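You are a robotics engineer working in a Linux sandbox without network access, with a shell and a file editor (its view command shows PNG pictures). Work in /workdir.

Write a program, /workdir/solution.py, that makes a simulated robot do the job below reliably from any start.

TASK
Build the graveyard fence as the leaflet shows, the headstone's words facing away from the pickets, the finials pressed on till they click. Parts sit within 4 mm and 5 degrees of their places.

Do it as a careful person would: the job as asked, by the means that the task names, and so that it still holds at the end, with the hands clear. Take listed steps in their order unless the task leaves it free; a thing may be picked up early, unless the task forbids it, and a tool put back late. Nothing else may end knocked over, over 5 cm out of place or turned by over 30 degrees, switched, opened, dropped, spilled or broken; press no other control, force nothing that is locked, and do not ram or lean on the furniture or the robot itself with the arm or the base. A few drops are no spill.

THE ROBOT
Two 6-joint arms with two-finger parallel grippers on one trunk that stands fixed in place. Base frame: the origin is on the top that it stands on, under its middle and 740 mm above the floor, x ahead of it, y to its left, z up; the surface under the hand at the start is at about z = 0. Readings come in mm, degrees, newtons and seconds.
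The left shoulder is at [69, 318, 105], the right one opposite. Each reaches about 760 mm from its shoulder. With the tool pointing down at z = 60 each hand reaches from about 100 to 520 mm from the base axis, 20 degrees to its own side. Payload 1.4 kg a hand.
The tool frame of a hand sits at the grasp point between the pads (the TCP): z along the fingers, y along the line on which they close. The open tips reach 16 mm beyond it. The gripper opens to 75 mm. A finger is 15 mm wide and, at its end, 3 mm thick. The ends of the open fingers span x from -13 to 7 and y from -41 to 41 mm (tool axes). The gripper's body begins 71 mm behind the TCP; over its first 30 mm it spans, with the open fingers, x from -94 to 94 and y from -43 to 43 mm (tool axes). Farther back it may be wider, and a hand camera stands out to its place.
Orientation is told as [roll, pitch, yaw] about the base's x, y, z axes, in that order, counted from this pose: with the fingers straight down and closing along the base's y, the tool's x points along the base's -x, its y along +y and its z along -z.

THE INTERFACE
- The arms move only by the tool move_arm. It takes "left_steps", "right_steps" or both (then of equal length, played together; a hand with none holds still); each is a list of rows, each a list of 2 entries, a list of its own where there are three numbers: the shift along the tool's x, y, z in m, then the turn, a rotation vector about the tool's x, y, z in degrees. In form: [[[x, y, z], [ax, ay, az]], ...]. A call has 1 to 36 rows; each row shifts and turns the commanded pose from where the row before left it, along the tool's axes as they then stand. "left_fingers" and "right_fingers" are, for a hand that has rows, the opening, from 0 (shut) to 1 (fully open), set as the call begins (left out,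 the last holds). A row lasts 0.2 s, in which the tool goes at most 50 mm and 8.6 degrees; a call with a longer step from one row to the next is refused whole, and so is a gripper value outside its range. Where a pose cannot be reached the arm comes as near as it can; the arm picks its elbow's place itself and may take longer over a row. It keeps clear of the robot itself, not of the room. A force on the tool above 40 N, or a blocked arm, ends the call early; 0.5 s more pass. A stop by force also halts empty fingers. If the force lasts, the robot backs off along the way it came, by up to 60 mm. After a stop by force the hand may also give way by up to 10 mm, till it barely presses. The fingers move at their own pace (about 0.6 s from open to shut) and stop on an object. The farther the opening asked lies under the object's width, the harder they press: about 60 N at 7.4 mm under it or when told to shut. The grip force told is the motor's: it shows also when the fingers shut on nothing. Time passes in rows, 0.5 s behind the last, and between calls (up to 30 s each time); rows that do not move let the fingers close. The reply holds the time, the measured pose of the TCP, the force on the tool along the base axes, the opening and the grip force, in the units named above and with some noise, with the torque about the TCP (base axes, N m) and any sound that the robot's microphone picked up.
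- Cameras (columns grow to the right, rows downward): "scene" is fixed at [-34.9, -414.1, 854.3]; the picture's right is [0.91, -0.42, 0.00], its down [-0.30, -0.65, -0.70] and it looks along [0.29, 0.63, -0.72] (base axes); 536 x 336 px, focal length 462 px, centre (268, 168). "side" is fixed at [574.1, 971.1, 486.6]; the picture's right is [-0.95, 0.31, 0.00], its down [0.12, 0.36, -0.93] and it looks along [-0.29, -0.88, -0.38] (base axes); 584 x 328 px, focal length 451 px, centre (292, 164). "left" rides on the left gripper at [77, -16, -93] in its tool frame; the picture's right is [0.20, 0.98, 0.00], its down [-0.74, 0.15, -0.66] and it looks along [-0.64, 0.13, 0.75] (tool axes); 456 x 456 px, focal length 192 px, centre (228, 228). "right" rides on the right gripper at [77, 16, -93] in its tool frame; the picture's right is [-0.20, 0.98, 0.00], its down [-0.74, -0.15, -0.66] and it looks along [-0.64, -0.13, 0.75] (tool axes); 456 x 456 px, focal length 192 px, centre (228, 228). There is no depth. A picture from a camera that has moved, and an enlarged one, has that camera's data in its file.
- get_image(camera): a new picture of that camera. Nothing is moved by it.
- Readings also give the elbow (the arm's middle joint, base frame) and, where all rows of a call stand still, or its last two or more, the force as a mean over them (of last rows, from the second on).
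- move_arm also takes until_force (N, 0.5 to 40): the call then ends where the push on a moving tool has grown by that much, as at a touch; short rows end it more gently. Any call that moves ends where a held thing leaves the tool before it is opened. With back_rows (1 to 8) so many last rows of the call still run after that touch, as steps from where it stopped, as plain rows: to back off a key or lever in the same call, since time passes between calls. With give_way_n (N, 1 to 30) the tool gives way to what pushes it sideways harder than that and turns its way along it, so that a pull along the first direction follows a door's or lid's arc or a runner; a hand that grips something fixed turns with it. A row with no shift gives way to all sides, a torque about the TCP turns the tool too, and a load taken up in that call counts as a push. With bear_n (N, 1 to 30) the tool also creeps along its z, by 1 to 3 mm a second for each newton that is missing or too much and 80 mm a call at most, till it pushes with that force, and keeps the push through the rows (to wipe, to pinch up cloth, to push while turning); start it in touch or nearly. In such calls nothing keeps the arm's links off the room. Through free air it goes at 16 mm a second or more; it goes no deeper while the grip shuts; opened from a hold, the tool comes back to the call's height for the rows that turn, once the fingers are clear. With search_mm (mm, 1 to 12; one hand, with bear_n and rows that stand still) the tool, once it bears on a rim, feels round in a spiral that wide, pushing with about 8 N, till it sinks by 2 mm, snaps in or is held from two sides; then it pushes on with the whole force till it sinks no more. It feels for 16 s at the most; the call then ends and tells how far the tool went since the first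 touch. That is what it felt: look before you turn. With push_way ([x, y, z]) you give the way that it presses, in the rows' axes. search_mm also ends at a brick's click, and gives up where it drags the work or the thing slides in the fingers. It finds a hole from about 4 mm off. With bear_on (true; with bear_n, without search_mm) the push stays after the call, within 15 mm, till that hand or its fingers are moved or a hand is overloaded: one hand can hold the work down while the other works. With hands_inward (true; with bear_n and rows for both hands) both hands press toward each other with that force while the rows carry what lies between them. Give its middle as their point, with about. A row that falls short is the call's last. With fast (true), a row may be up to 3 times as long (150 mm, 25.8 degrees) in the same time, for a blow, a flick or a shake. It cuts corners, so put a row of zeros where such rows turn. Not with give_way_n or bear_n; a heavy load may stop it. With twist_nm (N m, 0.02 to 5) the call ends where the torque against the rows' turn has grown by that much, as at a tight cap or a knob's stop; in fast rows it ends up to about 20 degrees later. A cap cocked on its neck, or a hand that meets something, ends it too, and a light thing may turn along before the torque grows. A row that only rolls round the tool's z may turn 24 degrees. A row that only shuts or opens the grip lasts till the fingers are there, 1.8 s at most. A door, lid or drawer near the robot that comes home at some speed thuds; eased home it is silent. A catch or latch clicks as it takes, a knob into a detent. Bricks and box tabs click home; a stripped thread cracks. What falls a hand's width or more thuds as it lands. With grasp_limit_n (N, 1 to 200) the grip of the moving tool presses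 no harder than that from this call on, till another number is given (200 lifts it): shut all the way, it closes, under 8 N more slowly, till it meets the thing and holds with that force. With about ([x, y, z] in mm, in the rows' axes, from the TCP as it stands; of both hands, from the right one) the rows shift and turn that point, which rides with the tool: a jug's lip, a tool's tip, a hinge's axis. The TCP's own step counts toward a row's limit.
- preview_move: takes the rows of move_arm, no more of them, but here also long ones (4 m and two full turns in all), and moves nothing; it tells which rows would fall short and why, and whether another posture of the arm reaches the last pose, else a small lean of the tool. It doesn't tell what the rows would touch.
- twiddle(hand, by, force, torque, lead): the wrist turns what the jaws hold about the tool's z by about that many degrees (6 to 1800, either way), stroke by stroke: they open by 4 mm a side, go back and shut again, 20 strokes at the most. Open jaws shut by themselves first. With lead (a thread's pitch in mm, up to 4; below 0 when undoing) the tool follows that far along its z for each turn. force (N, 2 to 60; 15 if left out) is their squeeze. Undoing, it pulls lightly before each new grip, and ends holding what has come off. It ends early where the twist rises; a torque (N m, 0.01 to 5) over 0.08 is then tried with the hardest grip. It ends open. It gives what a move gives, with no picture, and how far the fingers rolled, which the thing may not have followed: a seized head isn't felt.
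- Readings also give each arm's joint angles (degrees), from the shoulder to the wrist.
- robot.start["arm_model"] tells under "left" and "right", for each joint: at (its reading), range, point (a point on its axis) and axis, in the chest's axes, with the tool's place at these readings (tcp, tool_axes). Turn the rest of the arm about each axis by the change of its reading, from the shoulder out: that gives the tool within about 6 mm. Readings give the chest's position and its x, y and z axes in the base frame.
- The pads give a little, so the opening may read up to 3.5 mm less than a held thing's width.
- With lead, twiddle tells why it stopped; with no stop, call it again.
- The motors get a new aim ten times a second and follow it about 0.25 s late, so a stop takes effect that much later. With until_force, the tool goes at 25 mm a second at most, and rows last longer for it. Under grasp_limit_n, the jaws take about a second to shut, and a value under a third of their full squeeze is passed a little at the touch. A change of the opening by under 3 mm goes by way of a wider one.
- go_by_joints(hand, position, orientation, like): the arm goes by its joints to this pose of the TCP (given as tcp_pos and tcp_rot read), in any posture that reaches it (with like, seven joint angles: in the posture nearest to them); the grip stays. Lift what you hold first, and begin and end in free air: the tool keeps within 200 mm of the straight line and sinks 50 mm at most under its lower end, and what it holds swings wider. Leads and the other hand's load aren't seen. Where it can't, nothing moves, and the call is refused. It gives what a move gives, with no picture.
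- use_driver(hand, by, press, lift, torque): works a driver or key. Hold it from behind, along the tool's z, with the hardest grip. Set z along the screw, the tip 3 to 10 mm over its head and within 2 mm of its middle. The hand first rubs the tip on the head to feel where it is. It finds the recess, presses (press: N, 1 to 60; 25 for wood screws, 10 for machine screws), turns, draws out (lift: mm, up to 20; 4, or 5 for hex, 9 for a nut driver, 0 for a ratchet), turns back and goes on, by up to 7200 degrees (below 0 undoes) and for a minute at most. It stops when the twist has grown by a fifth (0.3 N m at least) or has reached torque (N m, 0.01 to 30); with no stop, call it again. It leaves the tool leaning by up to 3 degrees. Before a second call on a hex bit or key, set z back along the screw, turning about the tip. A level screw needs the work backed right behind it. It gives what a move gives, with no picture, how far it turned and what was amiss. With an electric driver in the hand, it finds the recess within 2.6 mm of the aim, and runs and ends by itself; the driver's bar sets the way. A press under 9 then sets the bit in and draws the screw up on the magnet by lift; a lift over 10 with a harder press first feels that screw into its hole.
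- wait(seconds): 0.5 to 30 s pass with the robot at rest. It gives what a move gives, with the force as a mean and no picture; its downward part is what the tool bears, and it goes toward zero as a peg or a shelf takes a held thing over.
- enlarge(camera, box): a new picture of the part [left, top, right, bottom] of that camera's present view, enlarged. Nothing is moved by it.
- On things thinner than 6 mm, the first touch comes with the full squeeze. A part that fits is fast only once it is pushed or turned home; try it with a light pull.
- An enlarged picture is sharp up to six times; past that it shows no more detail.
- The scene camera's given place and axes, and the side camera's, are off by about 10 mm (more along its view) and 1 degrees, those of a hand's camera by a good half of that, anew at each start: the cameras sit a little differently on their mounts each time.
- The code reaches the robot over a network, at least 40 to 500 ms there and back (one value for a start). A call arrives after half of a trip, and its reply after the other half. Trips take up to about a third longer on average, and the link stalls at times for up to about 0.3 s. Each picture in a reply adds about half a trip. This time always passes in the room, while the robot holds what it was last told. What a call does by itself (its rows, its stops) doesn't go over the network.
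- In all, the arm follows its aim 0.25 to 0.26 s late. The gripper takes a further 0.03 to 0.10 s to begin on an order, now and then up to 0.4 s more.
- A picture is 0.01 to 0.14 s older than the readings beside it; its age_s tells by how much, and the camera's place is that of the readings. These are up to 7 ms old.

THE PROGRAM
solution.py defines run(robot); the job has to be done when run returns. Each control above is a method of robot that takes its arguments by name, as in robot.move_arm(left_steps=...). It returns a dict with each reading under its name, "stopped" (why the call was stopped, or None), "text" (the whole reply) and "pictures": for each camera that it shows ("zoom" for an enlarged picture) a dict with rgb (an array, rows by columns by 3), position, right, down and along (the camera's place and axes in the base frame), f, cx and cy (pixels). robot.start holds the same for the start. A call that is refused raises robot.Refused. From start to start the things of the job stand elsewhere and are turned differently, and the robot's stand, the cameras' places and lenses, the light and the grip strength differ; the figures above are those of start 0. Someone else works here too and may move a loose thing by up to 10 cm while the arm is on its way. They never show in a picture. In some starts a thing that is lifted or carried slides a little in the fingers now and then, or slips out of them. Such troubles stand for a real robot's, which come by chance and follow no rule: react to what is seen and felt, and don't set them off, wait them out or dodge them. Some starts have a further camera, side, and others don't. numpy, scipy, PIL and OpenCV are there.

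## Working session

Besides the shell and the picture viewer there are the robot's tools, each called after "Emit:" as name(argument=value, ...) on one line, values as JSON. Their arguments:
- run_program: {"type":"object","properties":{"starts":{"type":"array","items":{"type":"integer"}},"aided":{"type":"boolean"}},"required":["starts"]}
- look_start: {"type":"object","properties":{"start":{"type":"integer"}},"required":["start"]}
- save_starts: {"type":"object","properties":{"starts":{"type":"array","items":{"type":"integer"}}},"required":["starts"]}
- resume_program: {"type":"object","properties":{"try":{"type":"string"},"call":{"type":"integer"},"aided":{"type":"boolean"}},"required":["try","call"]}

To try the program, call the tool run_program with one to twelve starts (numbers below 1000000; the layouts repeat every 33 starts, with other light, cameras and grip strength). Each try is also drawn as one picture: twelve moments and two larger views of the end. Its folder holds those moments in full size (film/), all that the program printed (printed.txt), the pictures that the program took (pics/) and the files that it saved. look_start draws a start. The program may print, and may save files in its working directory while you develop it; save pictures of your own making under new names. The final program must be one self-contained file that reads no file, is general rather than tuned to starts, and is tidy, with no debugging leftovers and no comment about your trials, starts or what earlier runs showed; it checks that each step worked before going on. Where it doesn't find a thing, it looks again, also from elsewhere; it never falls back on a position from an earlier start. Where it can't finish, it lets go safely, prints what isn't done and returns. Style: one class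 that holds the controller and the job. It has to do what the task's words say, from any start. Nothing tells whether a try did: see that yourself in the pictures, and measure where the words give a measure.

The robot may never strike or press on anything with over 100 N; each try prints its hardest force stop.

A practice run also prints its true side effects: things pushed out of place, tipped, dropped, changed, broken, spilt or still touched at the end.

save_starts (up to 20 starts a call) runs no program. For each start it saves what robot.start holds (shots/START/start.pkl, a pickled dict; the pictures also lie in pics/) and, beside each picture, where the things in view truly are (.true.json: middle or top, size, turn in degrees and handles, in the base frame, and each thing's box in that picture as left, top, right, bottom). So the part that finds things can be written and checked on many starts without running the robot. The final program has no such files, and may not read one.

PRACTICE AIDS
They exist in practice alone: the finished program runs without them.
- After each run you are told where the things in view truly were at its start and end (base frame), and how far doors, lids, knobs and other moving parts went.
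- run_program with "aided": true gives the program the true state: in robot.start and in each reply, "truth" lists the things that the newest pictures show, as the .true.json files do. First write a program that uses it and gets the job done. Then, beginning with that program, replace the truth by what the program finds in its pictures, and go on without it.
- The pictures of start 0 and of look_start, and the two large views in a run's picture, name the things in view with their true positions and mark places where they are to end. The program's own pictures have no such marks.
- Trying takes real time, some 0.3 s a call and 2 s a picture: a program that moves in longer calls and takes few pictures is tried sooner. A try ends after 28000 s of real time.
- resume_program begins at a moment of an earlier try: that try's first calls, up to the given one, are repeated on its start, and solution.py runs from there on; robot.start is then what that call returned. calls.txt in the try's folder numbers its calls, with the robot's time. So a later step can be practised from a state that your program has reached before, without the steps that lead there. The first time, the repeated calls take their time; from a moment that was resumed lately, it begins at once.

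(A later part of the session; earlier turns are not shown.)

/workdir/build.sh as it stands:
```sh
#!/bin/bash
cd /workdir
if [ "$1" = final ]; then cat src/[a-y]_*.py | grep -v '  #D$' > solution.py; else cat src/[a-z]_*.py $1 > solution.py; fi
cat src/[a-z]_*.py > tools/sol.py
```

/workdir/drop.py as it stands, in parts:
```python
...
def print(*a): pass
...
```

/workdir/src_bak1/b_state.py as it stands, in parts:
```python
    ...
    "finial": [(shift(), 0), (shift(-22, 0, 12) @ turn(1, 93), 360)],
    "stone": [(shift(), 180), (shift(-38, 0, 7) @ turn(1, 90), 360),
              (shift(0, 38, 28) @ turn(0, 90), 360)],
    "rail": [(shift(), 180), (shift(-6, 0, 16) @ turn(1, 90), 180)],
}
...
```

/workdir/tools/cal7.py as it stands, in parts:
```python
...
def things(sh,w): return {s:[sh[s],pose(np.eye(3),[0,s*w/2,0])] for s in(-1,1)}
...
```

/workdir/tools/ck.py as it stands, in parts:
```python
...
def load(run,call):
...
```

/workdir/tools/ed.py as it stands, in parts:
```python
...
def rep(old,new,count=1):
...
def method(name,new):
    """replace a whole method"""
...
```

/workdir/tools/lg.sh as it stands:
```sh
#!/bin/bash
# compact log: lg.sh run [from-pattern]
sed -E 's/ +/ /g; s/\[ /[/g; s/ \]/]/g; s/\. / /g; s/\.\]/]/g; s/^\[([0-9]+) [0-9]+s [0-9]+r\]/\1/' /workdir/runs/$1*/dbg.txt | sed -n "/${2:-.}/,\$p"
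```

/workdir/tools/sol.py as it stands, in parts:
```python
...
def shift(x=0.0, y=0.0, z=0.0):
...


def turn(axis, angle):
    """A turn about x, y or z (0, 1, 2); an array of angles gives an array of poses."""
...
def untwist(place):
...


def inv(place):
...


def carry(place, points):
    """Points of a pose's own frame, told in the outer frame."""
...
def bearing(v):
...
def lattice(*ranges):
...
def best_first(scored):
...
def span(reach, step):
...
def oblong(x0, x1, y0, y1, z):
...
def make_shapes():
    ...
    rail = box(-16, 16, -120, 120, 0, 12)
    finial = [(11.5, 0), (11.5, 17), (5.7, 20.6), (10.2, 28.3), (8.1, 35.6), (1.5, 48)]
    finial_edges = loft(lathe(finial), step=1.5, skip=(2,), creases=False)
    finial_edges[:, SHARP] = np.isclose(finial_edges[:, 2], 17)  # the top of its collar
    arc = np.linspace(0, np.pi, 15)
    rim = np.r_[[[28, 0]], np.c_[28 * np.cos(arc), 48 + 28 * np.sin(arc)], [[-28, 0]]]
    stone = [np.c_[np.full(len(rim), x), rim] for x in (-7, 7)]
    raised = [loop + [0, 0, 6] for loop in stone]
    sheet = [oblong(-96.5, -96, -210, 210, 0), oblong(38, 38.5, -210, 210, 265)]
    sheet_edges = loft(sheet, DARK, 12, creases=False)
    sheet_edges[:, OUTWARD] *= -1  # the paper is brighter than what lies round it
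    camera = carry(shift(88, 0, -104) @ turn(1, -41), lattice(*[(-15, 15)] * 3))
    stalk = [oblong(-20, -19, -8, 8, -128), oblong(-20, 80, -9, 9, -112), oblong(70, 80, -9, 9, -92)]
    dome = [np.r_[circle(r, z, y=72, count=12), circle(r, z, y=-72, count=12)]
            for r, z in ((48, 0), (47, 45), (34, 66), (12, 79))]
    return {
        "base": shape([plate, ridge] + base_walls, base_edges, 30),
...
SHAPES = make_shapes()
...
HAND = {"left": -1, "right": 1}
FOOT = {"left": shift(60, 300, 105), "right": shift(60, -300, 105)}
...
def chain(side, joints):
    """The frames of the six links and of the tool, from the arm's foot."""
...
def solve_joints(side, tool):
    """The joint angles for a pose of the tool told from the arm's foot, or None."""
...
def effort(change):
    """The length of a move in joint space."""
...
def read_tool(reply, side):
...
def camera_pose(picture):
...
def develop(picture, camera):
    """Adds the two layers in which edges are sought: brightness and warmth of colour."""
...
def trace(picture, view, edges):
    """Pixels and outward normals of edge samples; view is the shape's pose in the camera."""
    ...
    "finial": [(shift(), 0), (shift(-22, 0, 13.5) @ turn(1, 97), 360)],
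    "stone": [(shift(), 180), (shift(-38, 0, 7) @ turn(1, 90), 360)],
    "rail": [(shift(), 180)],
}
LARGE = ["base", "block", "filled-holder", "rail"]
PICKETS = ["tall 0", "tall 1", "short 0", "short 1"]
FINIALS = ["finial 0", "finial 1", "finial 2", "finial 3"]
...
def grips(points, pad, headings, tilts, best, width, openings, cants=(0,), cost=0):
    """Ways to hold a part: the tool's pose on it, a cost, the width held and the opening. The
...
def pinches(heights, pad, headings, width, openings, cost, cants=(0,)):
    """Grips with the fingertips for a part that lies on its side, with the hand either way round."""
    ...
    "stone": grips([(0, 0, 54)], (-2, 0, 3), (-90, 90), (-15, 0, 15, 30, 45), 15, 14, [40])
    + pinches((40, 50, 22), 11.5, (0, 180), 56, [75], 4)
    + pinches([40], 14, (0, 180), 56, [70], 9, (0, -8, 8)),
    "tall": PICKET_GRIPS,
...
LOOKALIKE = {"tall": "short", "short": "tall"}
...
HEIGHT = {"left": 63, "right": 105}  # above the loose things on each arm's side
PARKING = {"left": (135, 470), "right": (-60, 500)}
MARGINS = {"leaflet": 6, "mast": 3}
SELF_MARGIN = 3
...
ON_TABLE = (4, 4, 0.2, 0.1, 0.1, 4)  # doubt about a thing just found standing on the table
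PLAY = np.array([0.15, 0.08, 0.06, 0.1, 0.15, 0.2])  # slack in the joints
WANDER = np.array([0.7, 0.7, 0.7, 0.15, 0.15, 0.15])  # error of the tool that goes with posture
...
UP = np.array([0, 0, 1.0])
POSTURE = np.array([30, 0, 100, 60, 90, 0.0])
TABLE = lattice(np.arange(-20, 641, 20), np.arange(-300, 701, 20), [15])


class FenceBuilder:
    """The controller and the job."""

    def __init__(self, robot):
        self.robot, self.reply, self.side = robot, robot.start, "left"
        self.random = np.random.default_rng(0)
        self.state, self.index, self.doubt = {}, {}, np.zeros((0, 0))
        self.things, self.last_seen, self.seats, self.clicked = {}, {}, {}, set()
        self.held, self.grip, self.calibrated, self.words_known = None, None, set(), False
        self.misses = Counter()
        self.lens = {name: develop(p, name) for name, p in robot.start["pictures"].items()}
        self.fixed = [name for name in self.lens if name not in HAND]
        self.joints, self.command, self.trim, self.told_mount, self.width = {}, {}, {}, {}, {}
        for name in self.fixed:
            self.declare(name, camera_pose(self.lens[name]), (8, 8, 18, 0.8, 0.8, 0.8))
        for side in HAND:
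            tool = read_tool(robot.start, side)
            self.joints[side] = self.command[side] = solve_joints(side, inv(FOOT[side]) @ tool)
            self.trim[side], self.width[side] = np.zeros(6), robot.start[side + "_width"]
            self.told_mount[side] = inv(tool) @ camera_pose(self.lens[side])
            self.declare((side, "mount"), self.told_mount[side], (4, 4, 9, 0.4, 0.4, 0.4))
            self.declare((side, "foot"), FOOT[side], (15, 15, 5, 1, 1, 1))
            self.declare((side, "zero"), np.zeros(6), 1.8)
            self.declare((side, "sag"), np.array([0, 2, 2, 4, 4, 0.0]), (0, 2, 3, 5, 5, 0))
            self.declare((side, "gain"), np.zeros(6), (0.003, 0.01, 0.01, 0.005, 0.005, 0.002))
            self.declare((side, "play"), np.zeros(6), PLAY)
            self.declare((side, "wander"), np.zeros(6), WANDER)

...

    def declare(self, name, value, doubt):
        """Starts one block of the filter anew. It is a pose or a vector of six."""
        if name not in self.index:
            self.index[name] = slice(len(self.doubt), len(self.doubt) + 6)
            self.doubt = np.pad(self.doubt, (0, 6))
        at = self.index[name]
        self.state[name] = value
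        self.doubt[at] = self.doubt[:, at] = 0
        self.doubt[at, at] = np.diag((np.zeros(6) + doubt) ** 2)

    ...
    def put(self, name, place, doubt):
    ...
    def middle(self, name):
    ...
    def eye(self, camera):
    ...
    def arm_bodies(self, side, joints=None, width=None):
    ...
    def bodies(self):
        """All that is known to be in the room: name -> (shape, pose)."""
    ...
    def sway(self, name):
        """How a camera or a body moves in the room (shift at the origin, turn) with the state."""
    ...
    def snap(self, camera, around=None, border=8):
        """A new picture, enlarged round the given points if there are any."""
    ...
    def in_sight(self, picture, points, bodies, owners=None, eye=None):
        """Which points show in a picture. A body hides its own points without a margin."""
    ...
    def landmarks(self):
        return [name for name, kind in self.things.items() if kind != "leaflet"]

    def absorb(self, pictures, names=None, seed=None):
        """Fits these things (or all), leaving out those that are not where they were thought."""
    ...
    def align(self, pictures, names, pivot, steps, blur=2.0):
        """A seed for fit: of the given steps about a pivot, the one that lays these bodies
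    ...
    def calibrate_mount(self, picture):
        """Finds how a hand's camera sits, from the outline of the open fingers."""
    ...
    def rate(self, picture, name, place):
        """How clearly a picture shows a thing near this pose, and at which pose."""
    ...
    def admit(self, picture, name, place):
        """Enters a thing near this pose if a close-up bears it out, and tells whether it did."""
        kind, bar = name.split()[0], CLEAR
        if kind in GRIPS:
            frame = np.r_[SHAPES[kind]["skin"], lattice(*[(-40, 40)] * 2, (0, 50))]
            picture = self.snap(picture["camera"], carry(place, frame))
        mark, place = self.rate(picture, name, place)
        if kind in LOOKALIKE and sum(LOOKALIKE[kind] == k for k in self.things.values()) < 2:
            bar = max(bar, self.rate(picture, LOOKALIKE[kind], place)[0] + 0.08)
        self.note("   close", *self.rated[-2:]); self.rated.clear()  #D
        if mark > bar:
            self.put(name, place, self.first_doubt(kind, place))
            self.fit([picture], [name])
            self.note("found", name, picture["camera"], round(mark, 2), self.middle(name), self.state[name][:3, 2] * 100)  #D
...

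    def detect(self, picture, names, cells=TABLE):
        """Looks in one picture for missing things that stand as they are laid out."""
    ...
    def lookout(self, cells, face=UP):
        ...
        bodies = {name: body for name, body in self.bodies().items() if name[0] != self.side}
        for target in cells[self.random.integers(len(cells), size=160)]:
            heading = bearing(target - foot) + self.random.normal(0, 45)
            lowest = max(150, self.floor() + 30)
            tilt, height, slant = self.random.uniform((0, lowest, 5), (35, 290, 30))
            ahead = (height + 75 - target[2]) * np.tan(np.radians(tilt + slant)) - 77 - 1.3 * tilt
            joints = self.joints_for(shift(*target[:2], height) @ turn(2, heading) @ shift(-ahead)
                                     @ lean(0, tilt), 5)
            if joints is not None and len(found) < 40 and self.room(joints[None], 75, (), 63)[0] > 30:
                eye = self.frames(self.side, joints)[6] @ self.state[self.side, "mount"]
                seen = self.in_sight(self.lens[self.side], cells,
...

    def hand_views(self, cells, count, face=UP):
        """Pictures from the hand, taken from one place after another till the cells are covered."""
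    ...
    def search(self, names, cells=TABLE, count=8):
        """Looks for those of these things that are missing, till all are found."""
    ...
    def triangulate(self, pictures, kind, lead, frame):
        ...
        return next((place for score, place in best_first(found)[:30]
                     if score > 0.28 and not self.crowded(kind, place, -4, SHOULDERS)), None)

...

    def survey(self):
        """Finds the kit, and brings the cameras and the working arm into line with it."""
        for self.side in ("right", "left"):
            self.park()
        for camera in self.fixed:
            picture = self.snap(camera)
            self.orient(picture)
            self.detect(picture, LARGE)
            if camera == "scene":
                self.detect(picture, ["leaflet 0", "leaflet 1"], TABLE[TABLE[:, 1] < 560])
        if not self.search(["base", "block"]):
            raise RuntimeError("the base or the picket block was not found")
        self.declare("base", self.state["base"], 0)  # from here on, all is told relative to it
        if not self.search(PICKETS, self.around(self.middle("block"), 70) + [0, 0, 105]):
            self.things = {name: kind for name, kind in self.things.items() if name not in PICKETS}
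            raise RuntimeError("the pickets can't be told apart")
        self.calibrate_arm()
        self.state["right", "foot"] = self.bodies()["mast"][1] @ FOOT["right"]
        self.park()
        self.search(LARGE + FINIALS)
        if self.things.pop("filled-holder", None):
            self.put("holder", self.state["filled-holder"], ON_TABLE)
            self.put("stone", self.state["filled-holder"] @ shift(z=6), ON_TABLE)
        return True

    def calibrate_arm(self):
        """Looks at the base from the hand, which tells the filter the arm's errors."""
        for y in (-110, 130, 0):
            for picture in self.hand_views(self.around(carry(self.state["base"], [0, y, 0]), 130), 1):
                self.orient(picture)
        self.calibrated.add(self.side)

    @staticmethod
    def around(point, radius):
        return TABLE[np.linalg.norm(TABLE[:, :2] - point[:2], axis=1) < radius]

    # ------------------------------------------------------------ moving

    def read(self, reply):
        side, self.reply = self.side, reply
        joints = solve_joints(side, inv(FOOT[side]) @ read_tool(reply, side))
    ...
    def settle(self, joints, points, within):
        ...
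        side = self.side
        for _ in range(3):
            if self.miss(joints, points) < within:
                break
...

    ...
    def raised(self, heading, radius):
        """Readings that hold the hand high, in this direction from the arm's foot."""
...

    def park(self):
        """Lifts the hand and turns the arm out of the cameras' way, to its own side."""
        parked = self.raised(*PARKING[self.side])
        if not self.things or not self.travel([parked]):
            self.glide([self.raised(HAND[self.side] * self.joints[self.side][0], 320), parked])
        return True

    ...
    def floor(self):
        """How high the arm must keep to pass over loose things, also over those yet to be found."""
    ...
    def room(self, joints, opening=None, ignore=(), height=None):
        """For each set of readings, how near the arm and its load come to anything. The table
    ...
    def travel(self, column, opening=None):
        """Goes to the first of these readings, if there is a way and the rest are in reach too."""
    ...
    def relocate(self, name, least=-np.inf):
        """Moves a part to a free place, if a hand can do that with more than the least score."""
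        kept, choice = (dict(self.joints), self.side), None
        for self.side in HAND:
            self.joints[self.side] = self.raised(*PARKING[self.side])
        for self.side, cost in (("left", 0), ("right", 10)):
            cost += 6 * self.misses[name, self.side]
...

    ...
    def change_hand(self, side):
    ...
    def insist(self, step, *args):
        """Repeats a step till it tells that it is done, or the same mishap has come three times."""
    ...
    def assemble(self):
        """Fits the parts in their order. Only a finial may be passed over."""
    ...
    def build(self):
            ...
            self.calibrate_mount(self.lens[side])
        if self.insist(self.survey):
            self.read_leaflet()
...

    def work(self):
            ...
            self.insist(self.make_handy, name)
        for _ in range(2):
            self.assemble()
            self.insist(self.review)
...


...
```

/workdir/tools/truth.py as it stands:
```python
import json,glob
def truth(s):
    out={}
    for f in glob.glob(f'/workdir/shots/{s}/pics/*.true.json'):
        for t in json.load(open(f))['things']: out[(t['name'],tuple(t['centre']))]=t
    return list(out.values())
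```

```bash
cd /workdir && rm -rf src_bak2 && cp -r src src_bak2 && cat > /tmp/e1.py <<'E'
from ed import *
rep('''    sheet = [oblong(-96.5, -96, -210, 210, 0), oblong(38, 38.5, -210, 210, 265)]''',
    '''    sheet = [oblong(-96.5, -96, -210, 210, 8), oblong(52.5, 53, -210, 210, 265)]''')
rep('''PARKING = {"left": (135, 470), "right": (-60, 500)}
''','''PARKING = {"left": (135, 110, 85, 60), "right": (-60, -90, -120)}  # headings from the arm's foot
FIXTURES = ("base", "block", "holder", "filled-holder")
FIRM = 0.72
CAMERA_DOUBT = (8, 8, 18, 0.8, 0.8, 0.8)
ARM_DOUBTS = {"foot": (22, 22, 5, 1, 1, 1.5), "zero": (1.3, 1.3, 1.3, 2.6, 1.8, 2.4),
              "sag": (0, 2, 3, 5, 5, 0), "gain": (0.003, 0.01, 0.01, 0.005, 0.005, 0.002)}
SAG = np.array([0, 1, 0, 3, 5, 0.0])
''')
rep('''TABLE = lattice(np.arange(-20, 641, 20), np.arange(-300, 701, 20), [15])
''','''TABLE = lattice(np.arange(-20, 641, 20), np.arange(-300, 701, 20), [15])


def firmness(marks):
    """The share of the fixtures' outlines that was found in a picture, and their length in it."""
    share, count = np.array([marks.get(name, (0, 0)) for name in FIXTURES]).T
    return share @ count / max(count.sum(), 1), count.sum()
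''')
method('__init__','''
    def __init__(self, robot):
        self.robot, self.reply = robot, robot.start
        self.random = np.random.default_rng(0)
        self.last_seen, self.seats, self.clicked, self.misses = {}, {}, set(), Counter()
        self.held, self.grip, self.words_known = None, None, False
        self.lens = {name: develop(p, name) for name, p in robot.start["pictures"].items()}
        self.fixed = [name for name in self.lens if name not in HAND]
        self.joints, self.command, self.trim, self.told_mount, self.width = {}, {}, {}, {}, {}
        for side in HAND:
            tool = read_tool(robot.start, side)
            self.joints[side] = self.command[side] = solve_joints(side, inv(FOOT[side]) @ tool)
            self.trim[side], self.width[side] = np.zeros(6), robot.start[side + "_width"]
            self.told_mount[side] = inv(tool) @ camera_pose(self.lens[side])
        self.begin_estimate()
        self.parking = {}
        for self.side in ("right", "left"):
            self.parking[self.side] = self.choose_parking()
''')
rep('''    def declare(self, name, value, doubt):
''','''    def begin_estimate(self):
        """Forgets all that was seen, and takes the cameras and the arms to be as they are told."""
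        self.state, self.index, self.doubt = {}, {}, np.zeros((0, 0))
        self.things, self.calibrated = {}, set()
        for camera in self.fixed:
            self.declare(camera, camera_pose(self.lens[camera]), CAMERA_DOUBT)
        for side in HAND:
            self.declare((side, "mount"), self.told_mount[side], (4, 4, 9, 0.4, 0.4, 0.4))
            for key, doubt in dict(ARM_DOUBTS, play=PLAY, wander=WANDER).items():
                value = {"foot": FOOT[side], "sag": SAG}.get(key, np.zeros(6))
                self.declare((side, key), value, doubt)

    def mistrust(self, camera):
        """Adds doubt about where a camera is."""
        blocks = {(camera, key): np.multiply(doubt, 0.6) for key, doubt in ARM_DOUBTS.items()}
        for name, doubt in (blocks if camera in HAND else {camera: CAMERA_DOUBT}).items():
            self.doubt[self.index[name], self.index[name]] += np.diag(np.square(doubt))

    def declare(self, name, value, doubt):
''')
method('orient','''
    def sighting(self, picture, names, aside):
        """A seed for fit from a search over the camera's pose, as wide as that is in doubt."""
        link = (self.sway(picture["camera"]) - self.sway(names[0]))[3:]
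        unsure = np.degrees(np.sqrt(np.trace(link @ self.doubt @ link.T)))
        if unsure < 0.9:
            return None
        step, across = np.degrees(2.7 / picture["f"]), span(aside, 20)
        pan, roll = span(min(2.5 * unsure, 15 * step), step), span(min(1.5 * unsure, 7.5), 2.5)
        steps = lattice(across, across, span(min(4 * unsure, 24), 12), pan, pan, roll)
        return self.align([picture], names, self.eye(picture["camera"]), steps)

    def orient(self, picture, doubtful=()):
        """Takes in a picture whose camera may be far from where it is thought to be. Where the
        things that are screwed down don't fit, the camera is doubted more and sought more widely."""
        names = [name for name in self.landmarks() if name != self.held and name not in doubtful]
        if not names:
            return {}
        state, doubt, outcomes = dict(self.state), self.doubt.copy(), []
        for aside, bonus in ((0, 0.12), (20, 0)):
            marks = self.absorb([picture], names, self.sighting(picture, names, aside))
            share, count = firmness(marks)
            outcomes.append((share + bonus, marks, self.state, self.doubt))
            if share > FIRM or count < 100:
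                break
            self.state, self.doubt = dict(state), doubt.copy()
            self.mistrust(picture["camera"])
        if len(outcomes) > 1: self.note("WIDE", picture["camera"], [round(float(firmness(o[1])[0]), 2) for o in outcomes], count)  #D
        _, marks, self.state, self.doubt = best_first(outcomes)[0]
        picture["eye"] = self.eye(picture["camera"])
        return marks
''')
rep('''        return [name for name, kind in self.things.items() if kind != "leaflet"]
''','''        """The things by which a camera finds its place, the base first."""
        return sorted(name for name, kind in self.things.items() if kind != "leaflet")
''')
method('survey','''
    def survey(self):
        """Finds the kit, and brings the cameras and the working arm into line with it."""
        for self.side in ("right", "left"):
            self.park()
        self.begin_estimate()
        for side in HAND:
            self.calibrate_mount(self.lens[side])
        for camera in self.fixed:
            picture = self.snap(camera)
            self.orient(picture)
            self.detect(picture, LARGE)
            if camera == "scene":
                self.detect(picture, ["leaflet 0", "leaflet 1"], TABLE[TABLE[:, 1] < 560])
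        if not self.search(["base", "block"]):
            raise RuntimeError("the base or the picket block was not found")
        cells = np.concatenate([self.around(self.middle("block"), 70) + z * UP for z in (0, 105)])
        self.search(PICKETS, cells, 0)
        self.anchor()
        self.calibrate_arm()
        self.state["right", "foot"] = self.bodies()["mast"][1] @ FOOT["right"]
        self.park()
        for camera in self.fixed:
            self.orient(self.snap(camera))
        if not self.search(PICKETS, cells):
            raise RuntimeError("the pickets can't be told apart")
        self.park()
        self.search(LARGE + FINIALS)
        if self.things.pop("filled-holder", None):
            self.put("holder", self.state["filled-holder"], ON_TABLE)
            self.put("stone", self.state["filled-holder"] @ shift(z=6), ON_TABLE)
        return True

    def anchor(self):
        """From here on all is told relative to the base. The other things, set level, and the
        fixed cameras are to be measured anew."""
        for name in self.landmarks():
            place = shift(*self.state[name][:3, 3]) @ turn(2, bearing(self.state[name][:, 0]))
            self.declare(name, place, 0 if name == "base" else ON_TABLE)
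        for camera in self.fixed:
            self.declare(camera, self.state[camera], CAMERA_DOUBT)
''')
method('calibrate_arm','''
    def calibrate_arm(self):
        """Looks at the base from the hand, which tells the filter the arm's errors."""
        good = 0
        for y in (-110, 130, 0) * 3:
            cells = self.around(carry(self.state["base"], [0, y, 0]), 130)
            for picture in self.hand_views(cells, 1):
                share, count = firmness(self.orient(picture))
                good += share > FIRM and count > 150
            if good == 3:
                self.calibrated.add(self.side)
                return
        raise RuntimeError(f"the {self.side} hand's camera does not find the base")
''')
rep('''    def park(self):
        """Lifts the hand and turns the arm out of the cameras' way, to its own side."""
        parked = self.raised(*PARKING[self.side])
        if not self.things or not self.travel([parked]):
''','''    def choose_parking(self):
        """Readings at which the arm, turned to its own side, is least in the fixed cameras' way."""
        options, cells = [], TABLE[TABLE[:, 0] < 480]
        for rank, (heading, radius) in enumerate(product(PARKING[self.side], (480, 540))):
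            joints = self.raised(heading, radius)
            arm = self.arm_bodies(self.side, joints)
            seen = sum(self.in_sight(self.lens[camera], cells, arm).mean() for camera in self.fixed)
            options.append((seen - rank / 500, joints))
        return best_first(options)[0][1]

    def park(self):
        """Lifts the hand and turns the arm out of the cameras' way."""
        parked = self.parking[self.side]
        if effort(parked - self.joints[self.side]) < 8:
            return True
        if not self.things or not self.travel([parked]):
''')
rep('''        for self.side in HAND:
            self.joints[self.side] = self.raised(*PARKING[self.side])
''','''        self.joints = dict(self.parking)
''')
rep('''        kept, choice = (dict(self.joints), self.side), None
''','''        kept, choice = (self.joints, self.side), None
''')
rep('''        for side in HAND:
            self.calibrate_mount(self.lens[side])
        if self.insist(self.survey):''','''        if self.insist(self.survey):''')
E
tools/py /tmp/e1.py || (cd tools && PYTHONPATH=. python3 /tmp/e1.py); cat tools/py; ./build.sh; cat > tools/t13.py <<'E'
from ck import *
import sys
from truth import truth
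for s in sys.argv[1:]:
    class R: start=pickle.load(open(f'../shots/{s}/start.pkl','rb'))
    b=FenceBuilder(R);b.note=lambda *a:0;b.show=lambda *a:0
    o=f"{s} scene {bearing(b.eye('scene')[:3,3]-[250,200,0]):.0f} side {bearing(b.eye('side')[:3,3]-[250,200,0]):.0f}"
    for side in HAND:
        q=b.parking[side];t=chain(side,q)[6][:2,3];o+=f" {side[0]} {bearing(t):.0f}/{np.hypot(*t):.0f}"
    print(o,end=' | ')
E
tools/py t13.py $(ls shots)
```

```text
#!/bin/bash
cd /workdir/tools; PYTHONPATH=/workdir/tools:$PYTHONPATH python3 "$@"
0 scene -115 side 67 l 85/479 r -60/479 | 1 scene -121 side -131 l 85/479 r -90/538 | 10 scene -126 side -108 l 85/479 r -60/538 | 100010 scene -94 side 119 l 135/479 r -60/479 | 1001 scene -115 side 140 l 85/479 r -90/479 | 11 scene -114 side 148 l 85/479 r -60/479 | 12 scene -121 side -116 l 85/479 r -60/479 | 124 scene 137 side -80 l 135/538 r -60/479 | 125 scene 146 side -131 l 135/538 r -90/538 | 13 scene -131 side 112 l 135/538 r -60/479 | 14 scene 129 side 98 l 135/538 r -60/479 | 15 scene -133 side -87 l 135/479 r -90/479 | 16 scene -121 side -130 l 60/479 r -60/479 | 17 scene -133 side -124 l 85/479 r -60/479 | 18 scene 109 side -83 l 135/538 r -90/479 | 19 scene -133 side -135 l 60/479 r -90/479 | 2 scene -128 side 96 l 135/479 r -90/479 | 20 scene 131 side 133 l 60/479 r -60/479 | 200011 scene -142 side -138 l 135/479 r -60/479 | 2002 scene -116 side -132 l 85/479 r -60/479 | 21 scene -134 side -110 l 85/479 r -60/538 | 22 scene -137 side 110 l 135/479 r -60/479 | 23 scene -63 side 133 l 85/479 r -60/479 | 24 scene -131 side 108 l 135/538 r -90/479 | 25 scene -121 side 147 l 85/479 r -60/538 | 26 scene -117 side -132 l 85/479 r -90/538 | 27 scene -125 side -116 l 85/538 r -60/538 | 28 scene -122 side -127 l 85/479 r -60/479 |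 29 scene -113 side -130 l 85/479 r -60/538 | 3 scene -134 side -136 l 60/479 r -90/479 | 30 scene -107 side 139 l 85/479 r -90/479 | 300012 scene -132 side 125 l 60/479 r -90/479 | 3003 scene -116 side -119 l 85/479 r -60/479 | 31 scene -138 side -132 l 60/479 r -60/479 | 32 scene -128 side 126 l 60/479 r -90/538 | 33 scene -110 side -122 l 135/479 r -60/479 | 34 scene -122 side -133 l 85/479 r -60/479 | 35 scene -132 side 96 l 135/479 r -90/479 | 36 scene -136 side 98 l 135/479 r -60/479 | 37 scene -112 side -128 l 85/479 r -60/479 | 38 scene -128 side -120 l 85/479 r -60/479 | 39 scene -117 side -125 l 85/479 r -120/538 | 4 scene -123 side -127 l 85/479 r -90/538 | 400013 scene 119 side 123 l 135/538 r -60/479 | 4004 scene -125 side 150 l 85/479 r -60/479 | 5 scene -123 side -119 l 85/479 r -60/479 | 500014 scene -142 side -141 l 135/479 r -60/479 | 5005 scene -123 side -117 l 85/538 r -60/538 | 6 scene -129 side -109 l 85/479 r -60/538 | 600015 scene -120 side -135 l 85/479 r -60/538 | 60006 scene -109 side -94 l 85/479 r -120/538 | 7 scene -116 side 127 l 60/479 r -120/538 | 700016 scene 111 side 126 l 60/538 r -60/479 | 70007 scene 117 side 106 l 135/538 r -60/479 | 8 scene -131 side -125 l 60/479 r -60/479 | 800017 scene -132 side -140 l 60/479 r -60/479 | 80008 scene -119 side -116 l 85/479 r -60/479 | 9 scene -120 side -119 l 85/479 r -60/538 | 900018 scene -132 side 127 l 60/479 r -60/479 | 90009 scene 110 side 113 l 135/538 r -60/479 | 
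```

```bash
cd /workdir && tools/lg.sh 018_start121 "RELOCATE stone" | head -48 | cut -c1-210; cat tools/t11.py
```

```text
65 RELOCATE stone left -64 [206.4 -17.8 7 -111.6 -27.8 -111.6]
65 plans stone [(6, np.float64(5.8)), (-6, np.float64(8.1)), (-7, np.float64(8.1)), (-9, np.float64(8.1))]
65 travel [48.9 -24.5 135.4 68.2 91.2 87.3] 2
69 look [24] ['left'] base:0.86/407 block:0.94/47 rail:0.97/104 finial2:0.76/76 finial3:0.96/69
71 look [25, 26, 27] ['left', 'scene', 'side'] base:0.87/768 block:0.96/77 rail:0.98/144 finial2:0.87/244 finial3:0.95/136 stone:0.92/357 finial0:0.95/85 finial1:0.89/53
75 look [28] ['left'] base:0.83/315 rail:0.84/61 short0:0.95/21 finial2:0.88/100
75 look [29] ['left'] base:0.83/313 rail:0.84/61 short0:0.95/21 finial2:0.87/100 stone:0.93/144
75 grasp stone [154.5 200.1 6.6 29.8 -86.5 29.6] err [0.5 0.7 0.1 0.1 -0 -0.1] [48.8 -21.3 146.2 54.5 90.5 86.2]
80 look [30] ['left'] base:0.91/366 block:0.75/20 rail:0.94/109 finial2:0.81/83 finial3:0.98/57
82 look [31, 32, 33] ['left', 'scene', 'side'] base:0.91/814 block:0.90/50 rail:0.95/153 finial2:0.90/221 finial3:0.93/121 stone:0.87/289 finial0:0.97/86 finial1:0.92/77
82 inhand [-0.3 0.2 -0.3 0.1 0.2 -0.2] 55.0
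82 travel [71.9 24.7 88.7 65.6 90.2 -80.8] 3
85 look [34] ['left'] base:0.82/123 finial0:0.91/45 finial2:0.96/79 holder:0.82/306
85 look [35] ['left'] base:0.82/123 finial0:0.89/46 finial2:0.96/79 holder:0.82/309 stone:0.93/122
85 line 20.0 [39.8 -2.3 -0 0.3 -0.3 0.5] inhand [-0.6 0.1 0.3 0.1 0.2 -0.2]
89 settle 2.9 [-19 -48 -8 3 7 -31] [-6 -23 -0 -4 7 -7]
91 settle 2.2 [-2 -40 -13 10 6 6] [-8 -43 -6 1 10 -3]
93 settle 2.6 [2 -29 -41 37 5 -9] [-6 -57 -27 20 13 -8]
94 look [36] ['left'] base:0.88/85 finial0:0.86/71 finial2:1.00/18 holder:0.76/252
95 look [37, 38] ['left', 'side'] base:0.92/261 finial0:0.92/159 finial2:0.99/75 holder:0.75/253 stone:0.86/164 rail:1.00/17 finial1:0.93/81 finial3:0.88/64
95 line 2.8 [3.4 0.6 -0.6 -0.3 -0.4 0.5] inhand [-0.4 0.1 -0.2 0.1 -0 -0.1]
97 settle 1.3 [6 -18 -15 14 10 -1] [-3 -66 -34 27 18 -8]
98 look [39] ['left'] base:0.91/87 finial0:0.95/73 finial2:0.96/26 holder:0.78/278
99 look [40, 41] ['left', 'side'] base:0.93/263 finial0:0.96/159 finial2:0.98/84 holder:0.77/277 stone:0.90/163 rail:1.00/17 finial1:0.93/80 finial3:0.88/64
99 line 1.4 [5.4 0.6 0.7 0.1 -0 0.2] inhand [-0.4 0.1 -0.3 0.1 -0 -0.1]
101 lower -2 [1.6 0.7 0.1 0.1 -0 -0.3] [0.5, 0.1, -0.5] 55.0
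105 look [42] ['left'] base:0.81/126 finial0:0.91/56 finial2:0.93/86 holder:0.85/307
107 look [43, 44, 45] ['left', 'scene', 'side'] base:0.89/328 finial0:0.95/184 finial2:0.91/140 holder:0.86/373 stone:0.91/282 block:1.00/13 rail:1.00/19 finial1:0.91/76 finial3:0.87/67
107 OFFSET stone [221.4 -5.2 160.7] False
107 OFFSET stone [221.4 -5.2 160.7] False
107 OFFSET tall 0 [208.7 -6 0] False
107 OFFSET tall 1 [205.6 -6.4 0] False
107 OFFSET short 0 [148.6 -6.6 0] False
107 OFFSET short 1 [270.3 -6.4 0] False
107 OFFSET rail [136.7 -110.1 14.8] False
107 OFFSET finial 0 [424.6 -126.5 0.2] False
107 OFFSET finial 1 [555.7 -126.8 0.1] False
107 OFFSET finial 2 [288 -157 0.1] False
107 OFFSET finial 3 [356.2 -156.7 0.2] False
107 RELOCATE stone left -63 [206.4 -17.7 7 -111.8 -27.7 -111.8]
107 plans stone [(13, np.float64(4.0)), (12, np.float64(5.0)), (10, np.float64(5.8)), (10, np.float64(5.8))]
107 travel [69.4 24.1 86.4 68.3 90.8 -82.8] 1
110 look [46] ['left'] base:0.86/160 finial0:0.91/54 finial2:0.95/87 holder:0.90/347
112 look [47, 48, 49] ['left', 'scene', 'side'] base:0.90/360 finial0:0.95/198 finial2:0.93/148 holder:0.91/440 stone:0.91/338 rail:1.00/17 finial1:0.92/77 finial3:0.92/65
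115 settle 2.0 [-10 36 10 -4 -37 -12] [-8 -48 -29 25 -1 -14]
118 look [50] ['left'] base:0.92/111 finial0:0.94/67 finial2:0.94/31 holder:0.85/352
118 look [51] ['left'] base:0.92/111 finial0:0.95/66 finial2:0.90/31 holder:0.83/352 stone:0.89/141
120 settle 1.1 [-15 22 4 -1 -19 -41] [-15 -38 -27 25 -10 -35]
"""offline: fallen parts, chain of relocations"""
from t9 import *
def fall(b,name,rng):
    kind=b.things[name]; rest=RESTS[kind][-1][0]
    while True:
        s=rng.uniform(); p=(1-s)*b.middle(name)[:2]+s*b.seat(name)[:2,3]+rng.normal(0,45,2)
        h=rng.uniform(0,360); P=shift(*p)@turn(2,h)@rest
        if b.crowded(kind,P,0.5,(name,)): continue
        if kind!='stone':
            d=turn(2,h)[:2,1]*rng.choice([-1,1])
            for _ in range(int(rng.uniform(0,40))):
                Q=shift(*(2*d))@P
                if b.crowded(kind,Q,0.5,(name,)): break
                P=Q
            P=P@turn(2,rng.uniform(0,15))
        else: P=P@turn(2,rng.choice([0,180]))
        if P[0,3]>0: return P
def solve(b,name):
    out=''
    for step in range(4):
        b.side='left'; pl=b.plans(name,b.seat(name),ENTRY[b.things[name]])
        if pl: return out+f' fit{pl[0][0]:.0f}/t{np.degrees(np.arccos(-pl[0][1]["pose"][2,2])):.0f}',True
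        best=(-np.inf,None,None)
        for b.side,cost in (('left',0),('right',10)):
            if best[0]<18-cost:
                sc,P=b.best_place(name)
                if sc-cost>best[0]: best=(sc-cost,P,b.side)
        if best[1] is None: return out+' STUCK',False
        out+=f' {best[2][0]}{best[0]:.0f}{"U" if best[1][2,2]>.9 else "L"}'; b.state[name]=best[1]
    return out+' LOOP',False
if __name__=='__main__':
    rng=np.random.default_rng(int(sys.argv[3]) if len(sys.argv)>3 else 0); ok=0
    for i in range(int(sys.argv[2])):
        s=int(rng.integers(33)); b=world(s)
        if not all(n in b.things for n in PARTS): continue
        name=str(rng.choice([n for n in PARTS if n.split()[0] in sys.argv[1]]))
        for o in list(b.seats)[:list(b.seats).index(name)]: b.state[o]=b.seat(o)
        for b.side in HAND: b.joints[b.side]=b.raised(*PARKING[b.side])
        b.state[name]=fall(b,name,rng); m=b.middle(name); h=bearing(b.state[name][:3,2]); t0=time.time()
        o,g=solve(b,name); print(s,name,m[:2].round().astype(int),int(h),o,f'{time.time()-t0:.0f}s',flush=True)
```

```bash
cd /workdir && tools/lg.sh 018_start121 "RELOCATE stone" | grep -E "RELOC|MISHAP|preview|travel|=====|grasp" | head -40 | cut -c1-200; cat > tools/t14.py <<'E'
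from ck import *
import sys
b=load('018_start121',int(sys.argv[1])); b.note=lambda *a:0
print(b.held, b.state['base'][:3,3], {n:b.middle(n).round() for n in b.things})
E
ls runs/018_start121/*.pkl | head -8
```

```text
65 RELOCATE stone left -64 [206.4 -17.8 7 -111.6 -27.8 -111.6]
65 travel [48.9 -24.5 135.4 68.2 91.2 87.3] 2
75 grasp stone [154.5 200.1 6.6 29.8 -86.5 29.6] err [0.5 0.7 0.1 0.1 -0 -0.1] [48.8 -21.3 146.2 54.5 90.5 86.2]
82 travel [71.9 24.7 88.7 65.6 90.2 -80.8] 3
107 RELOCATE stone left -63 [206.4 -17.7 7 -111.8 -27.7 -111.8]
107 travel [69.4 24.1 86.4 68.3 90.8 -82.8] 1
120 grasp stone [205.9 -19.6 6.5 -111.7 -28.1 -111.8] err [-0.5 0.3 -1.6 -0.3 0.1 -0.3] [69.6 26.5 95.5 56.3 90.5 -82.8]
126 travel [69.3 23.1 90.4 64.2 90.5 -83.1] 1
151 RELOCATE stone left -46 [220 -20 0 -0 -0 -156.3]
151 travel [52.8 27.6 82.4 75.6 56.4 -101.8] 2
164 grasp stone [207.9 -22 6.7 -112 -27.6 -111.8] err [0.1 -0 0.5 -0.1 -0 -0.2] [52.7 30.6 91.1 64.3 56.1 -102.1]
171 travel [91.6 44.1 76.4 84 141.7 -48.6] 3
172 preview 29 row 29 (row 29: the arm would meet the robot's body; short by 15.0 mm and 2.0 degrees; no clear posture reaches the last pose from here; it do
172 MISHAP there is no way to set stone down 55.0 [248 3.4 53.6]
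174 MISHAP there is no way to set stone down 55.0 [247.5 6.3 87.4]
175 MISHAP there is no way to set stone down 55.0 [247 6.3 87.1]
176 ===== tall 0
176 travel [91.6 44.1 76.5 84 141.7 -48.7] 3
177 preview 29 row 29 (row 29: the arm would meet the robot's body; short by 15.0 mm and 2.0 degrees; no clear posture reaches the last pose from here; it do
177 MISHAP there is no way to set stone down 55.0 [246.5 6 87.2]
178 travel [140 18.9 120.3 83.9 128.6 -32.3] None
178 MISHAP there is no way to set stone down 55.0 [246.5 6.1 87.1]
179 travel [140 18.9 120.3 83.9 128.6 -32.3] 3
212 travel [-7.2 -42.2 126.4 50.4 99.3 8.8] 4
226 grasp tall 0 [279.2 380.3 6.4 -0.1 0.4 3.6] err [0.4 -1.1 -1.6 -0 -0.1 0.2] [-7.9 -45.4 139.8 40.5 97.7 7.2]
236 travel [37 -35.4 123.1 46.3 84.4 -5.9] 2
293 ===== tall 1
293 travel [-26.1 -28.8 116.7 56.4 89.3 -1.7] 2
304 grasp tall 1 [278.3 435.8 6.3 -0.4 0.4 14.5] err [0.1 -0.8 -0.9 0.1 -0.1 -0.1] [-24.4 -30.6 129.8 45.5 93 4.2]
311 travel [26.4 -32.6 116.9 60.2 87.5 -3.3] 2
336 ===== short 1
336 travel [-13.9 -34.3 115.2 73.8 95.2 9.9] 2
349 grasp short 1 [222.5 379.7 5.9 -0 0.1 -3.8] err [-0.2 -0.4 1.5 -0.1 0 -0.1] [-13.8 -38 130.1 62.6 95.9 11.1]
356 travel [48 -7.8 98.5 63.5 85.3 -11] 2
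372 ===== short 0
372 travel [-22.2 -36.6 119.1 66.5 109.7 29] 2
384 grasp short 0 [221.8 436.3 6.1 -0.3 0.1 -3.4] err [-0.6 -1.1 -0.2 0.1 -0 0.2] [-22.1 -39.8 133 55.8 109.3 28.9]
390 travel [4 -35.6 117.9 64.8 75.9 -21.2] 2
413 ===== rail
413 travel [17.4 15 98.4 61.8 83.7 -57.4] 1
runs/018_start121/ck_0031.pkl
runs/018_start121/ck_0054.pkl
runs/018_start121/ck_0174.pkl
runs/018_start121/ck_0175.pkl
runs/018_start121/ck_0176.pkl
runs/018_start121/ck_0178.pkl
runs/018_start121/ck_0179.pkl
runs/018_start121/ck_0293.pkl
```

```bash
cd /workdir && cat > /tmp/e2.py <<'E'
from ed import *
rep('''    "stone": [(shift(), 180), (shift(-38, 0, 7) @ turn(1, 90), 360)],
''','''    "stone": [(shift(), 180), (shift(-38, 0, 7) @ turn(1, 90), 360),
              (shift(0, 38, 28) @ turn(0, 90), 360)],
''')
rep('''    + pinches((40, 50, 22), 11.5, (0, 180), 56, [75], 4)
''','''    + grips([(0, 0, 50)], (-2, 0, 8), (-90, 90), (-75, -60, -45, 60), 15, 14, [40], cost=3)
    + pinches((40, 50, 22), 11.5, (0, 180), 56, [75], 4)
''')
rep('''        mark, place = self.rate(picture, name, place)
        if kind in LOOKALIKE''','''        guesses = [place]
        if place[2, 2] < 0.5:  # lying down, it may be the other way round
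            guesses.append(place @ shift(z=SHAPES[kind]["high"][2]) @ turn(0, 180))
        mark, place = best_first([self.rate(picture, name, guess) for guess in guesses])[0]
        if kind in LOOKALIKE''')
rep('''if score > 0.28 and not self.crowded''','''if score > 0.15 and not self.crowded''')
rep('''        for target in cells[self.random.integers(len(cells), size=160)]:
            heading = bearing(target - foot) + self.random.normal(0, 45)
            lowest = max(150, self.floor() + 30)
            tilt, height, slant = self.random.uniform((0, lowest, 5), (35, 290, 30))
''','''        lowest = max(150, self.floor() + 30)
        for spread in np.linspace(0, 1, 600):  # the easy postures are tried first
            target = cells[self.random.integers(len(cells))]
            heading = bearing(target - foot) + self.random.normal(0, 40 + 60 * spread)
            tilt, height, slant = self.random.uniform((0, lowest, 5 - 10 * spread), (35, 290, 30))
''')
rep('''            if joints is not None and len(found) < 40 and self.room(joints[None], 75, (), 63)[0] > 30:
''','''            if len(found) == 40:
                break
            if joints is not None and self.room(joints[None], 75, (), 63)[0] > 30:
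''')
rep('''        for _ in range(2):
            self.assemble()''','''        for _ in range(3):
            self.assemble()''')
E
tools/py /tmp/e2.py; ./build.sh; sed -i 's/for b.side in HAND: b.joints\[b.side\]=b.raised(\*PARKING\[b.side\])/b.joints=dict(b.parking)/' tools/t11.py; time tools/py t11.py stone 8 1
```

```text
15 stone [249  36] -179  STUCK 0s
2 stone [229 -42] -2  r-14U fit14/t15 0s
4 stone [316 204] -50  r-10U fit10/t15 1s
1 stone [260  50] 117  l-6L fit0/t45 1s
4 stone [280  43] -100  r-11U fit15/t15 0s
25 stone [277 -60] 112  l-9U fit15/t15 1s
4 stone [269  38] 5  STUCK 0s
25 stone [400 -92] 128  r-10U fit11/t15 4s
real	0m10.773s
user	0m10.429s
sys	0m0.120s
```

```bash
cd /workdir && cat > surv.py <<'E'


def _work(self):
    self.note("SURVEY", {n: untwist(inv(self.state["base"]) @ self.state[n]).round().astype(int).tolist() for n in self.things if n.split()[0] not in ("tall", "short")})
    self.change_hand("right"); self.change_hand("left")
FenceBuilder.work = _work
def print(*a): pass
E
./build.sh surv.py
```

```text
(no output)
```

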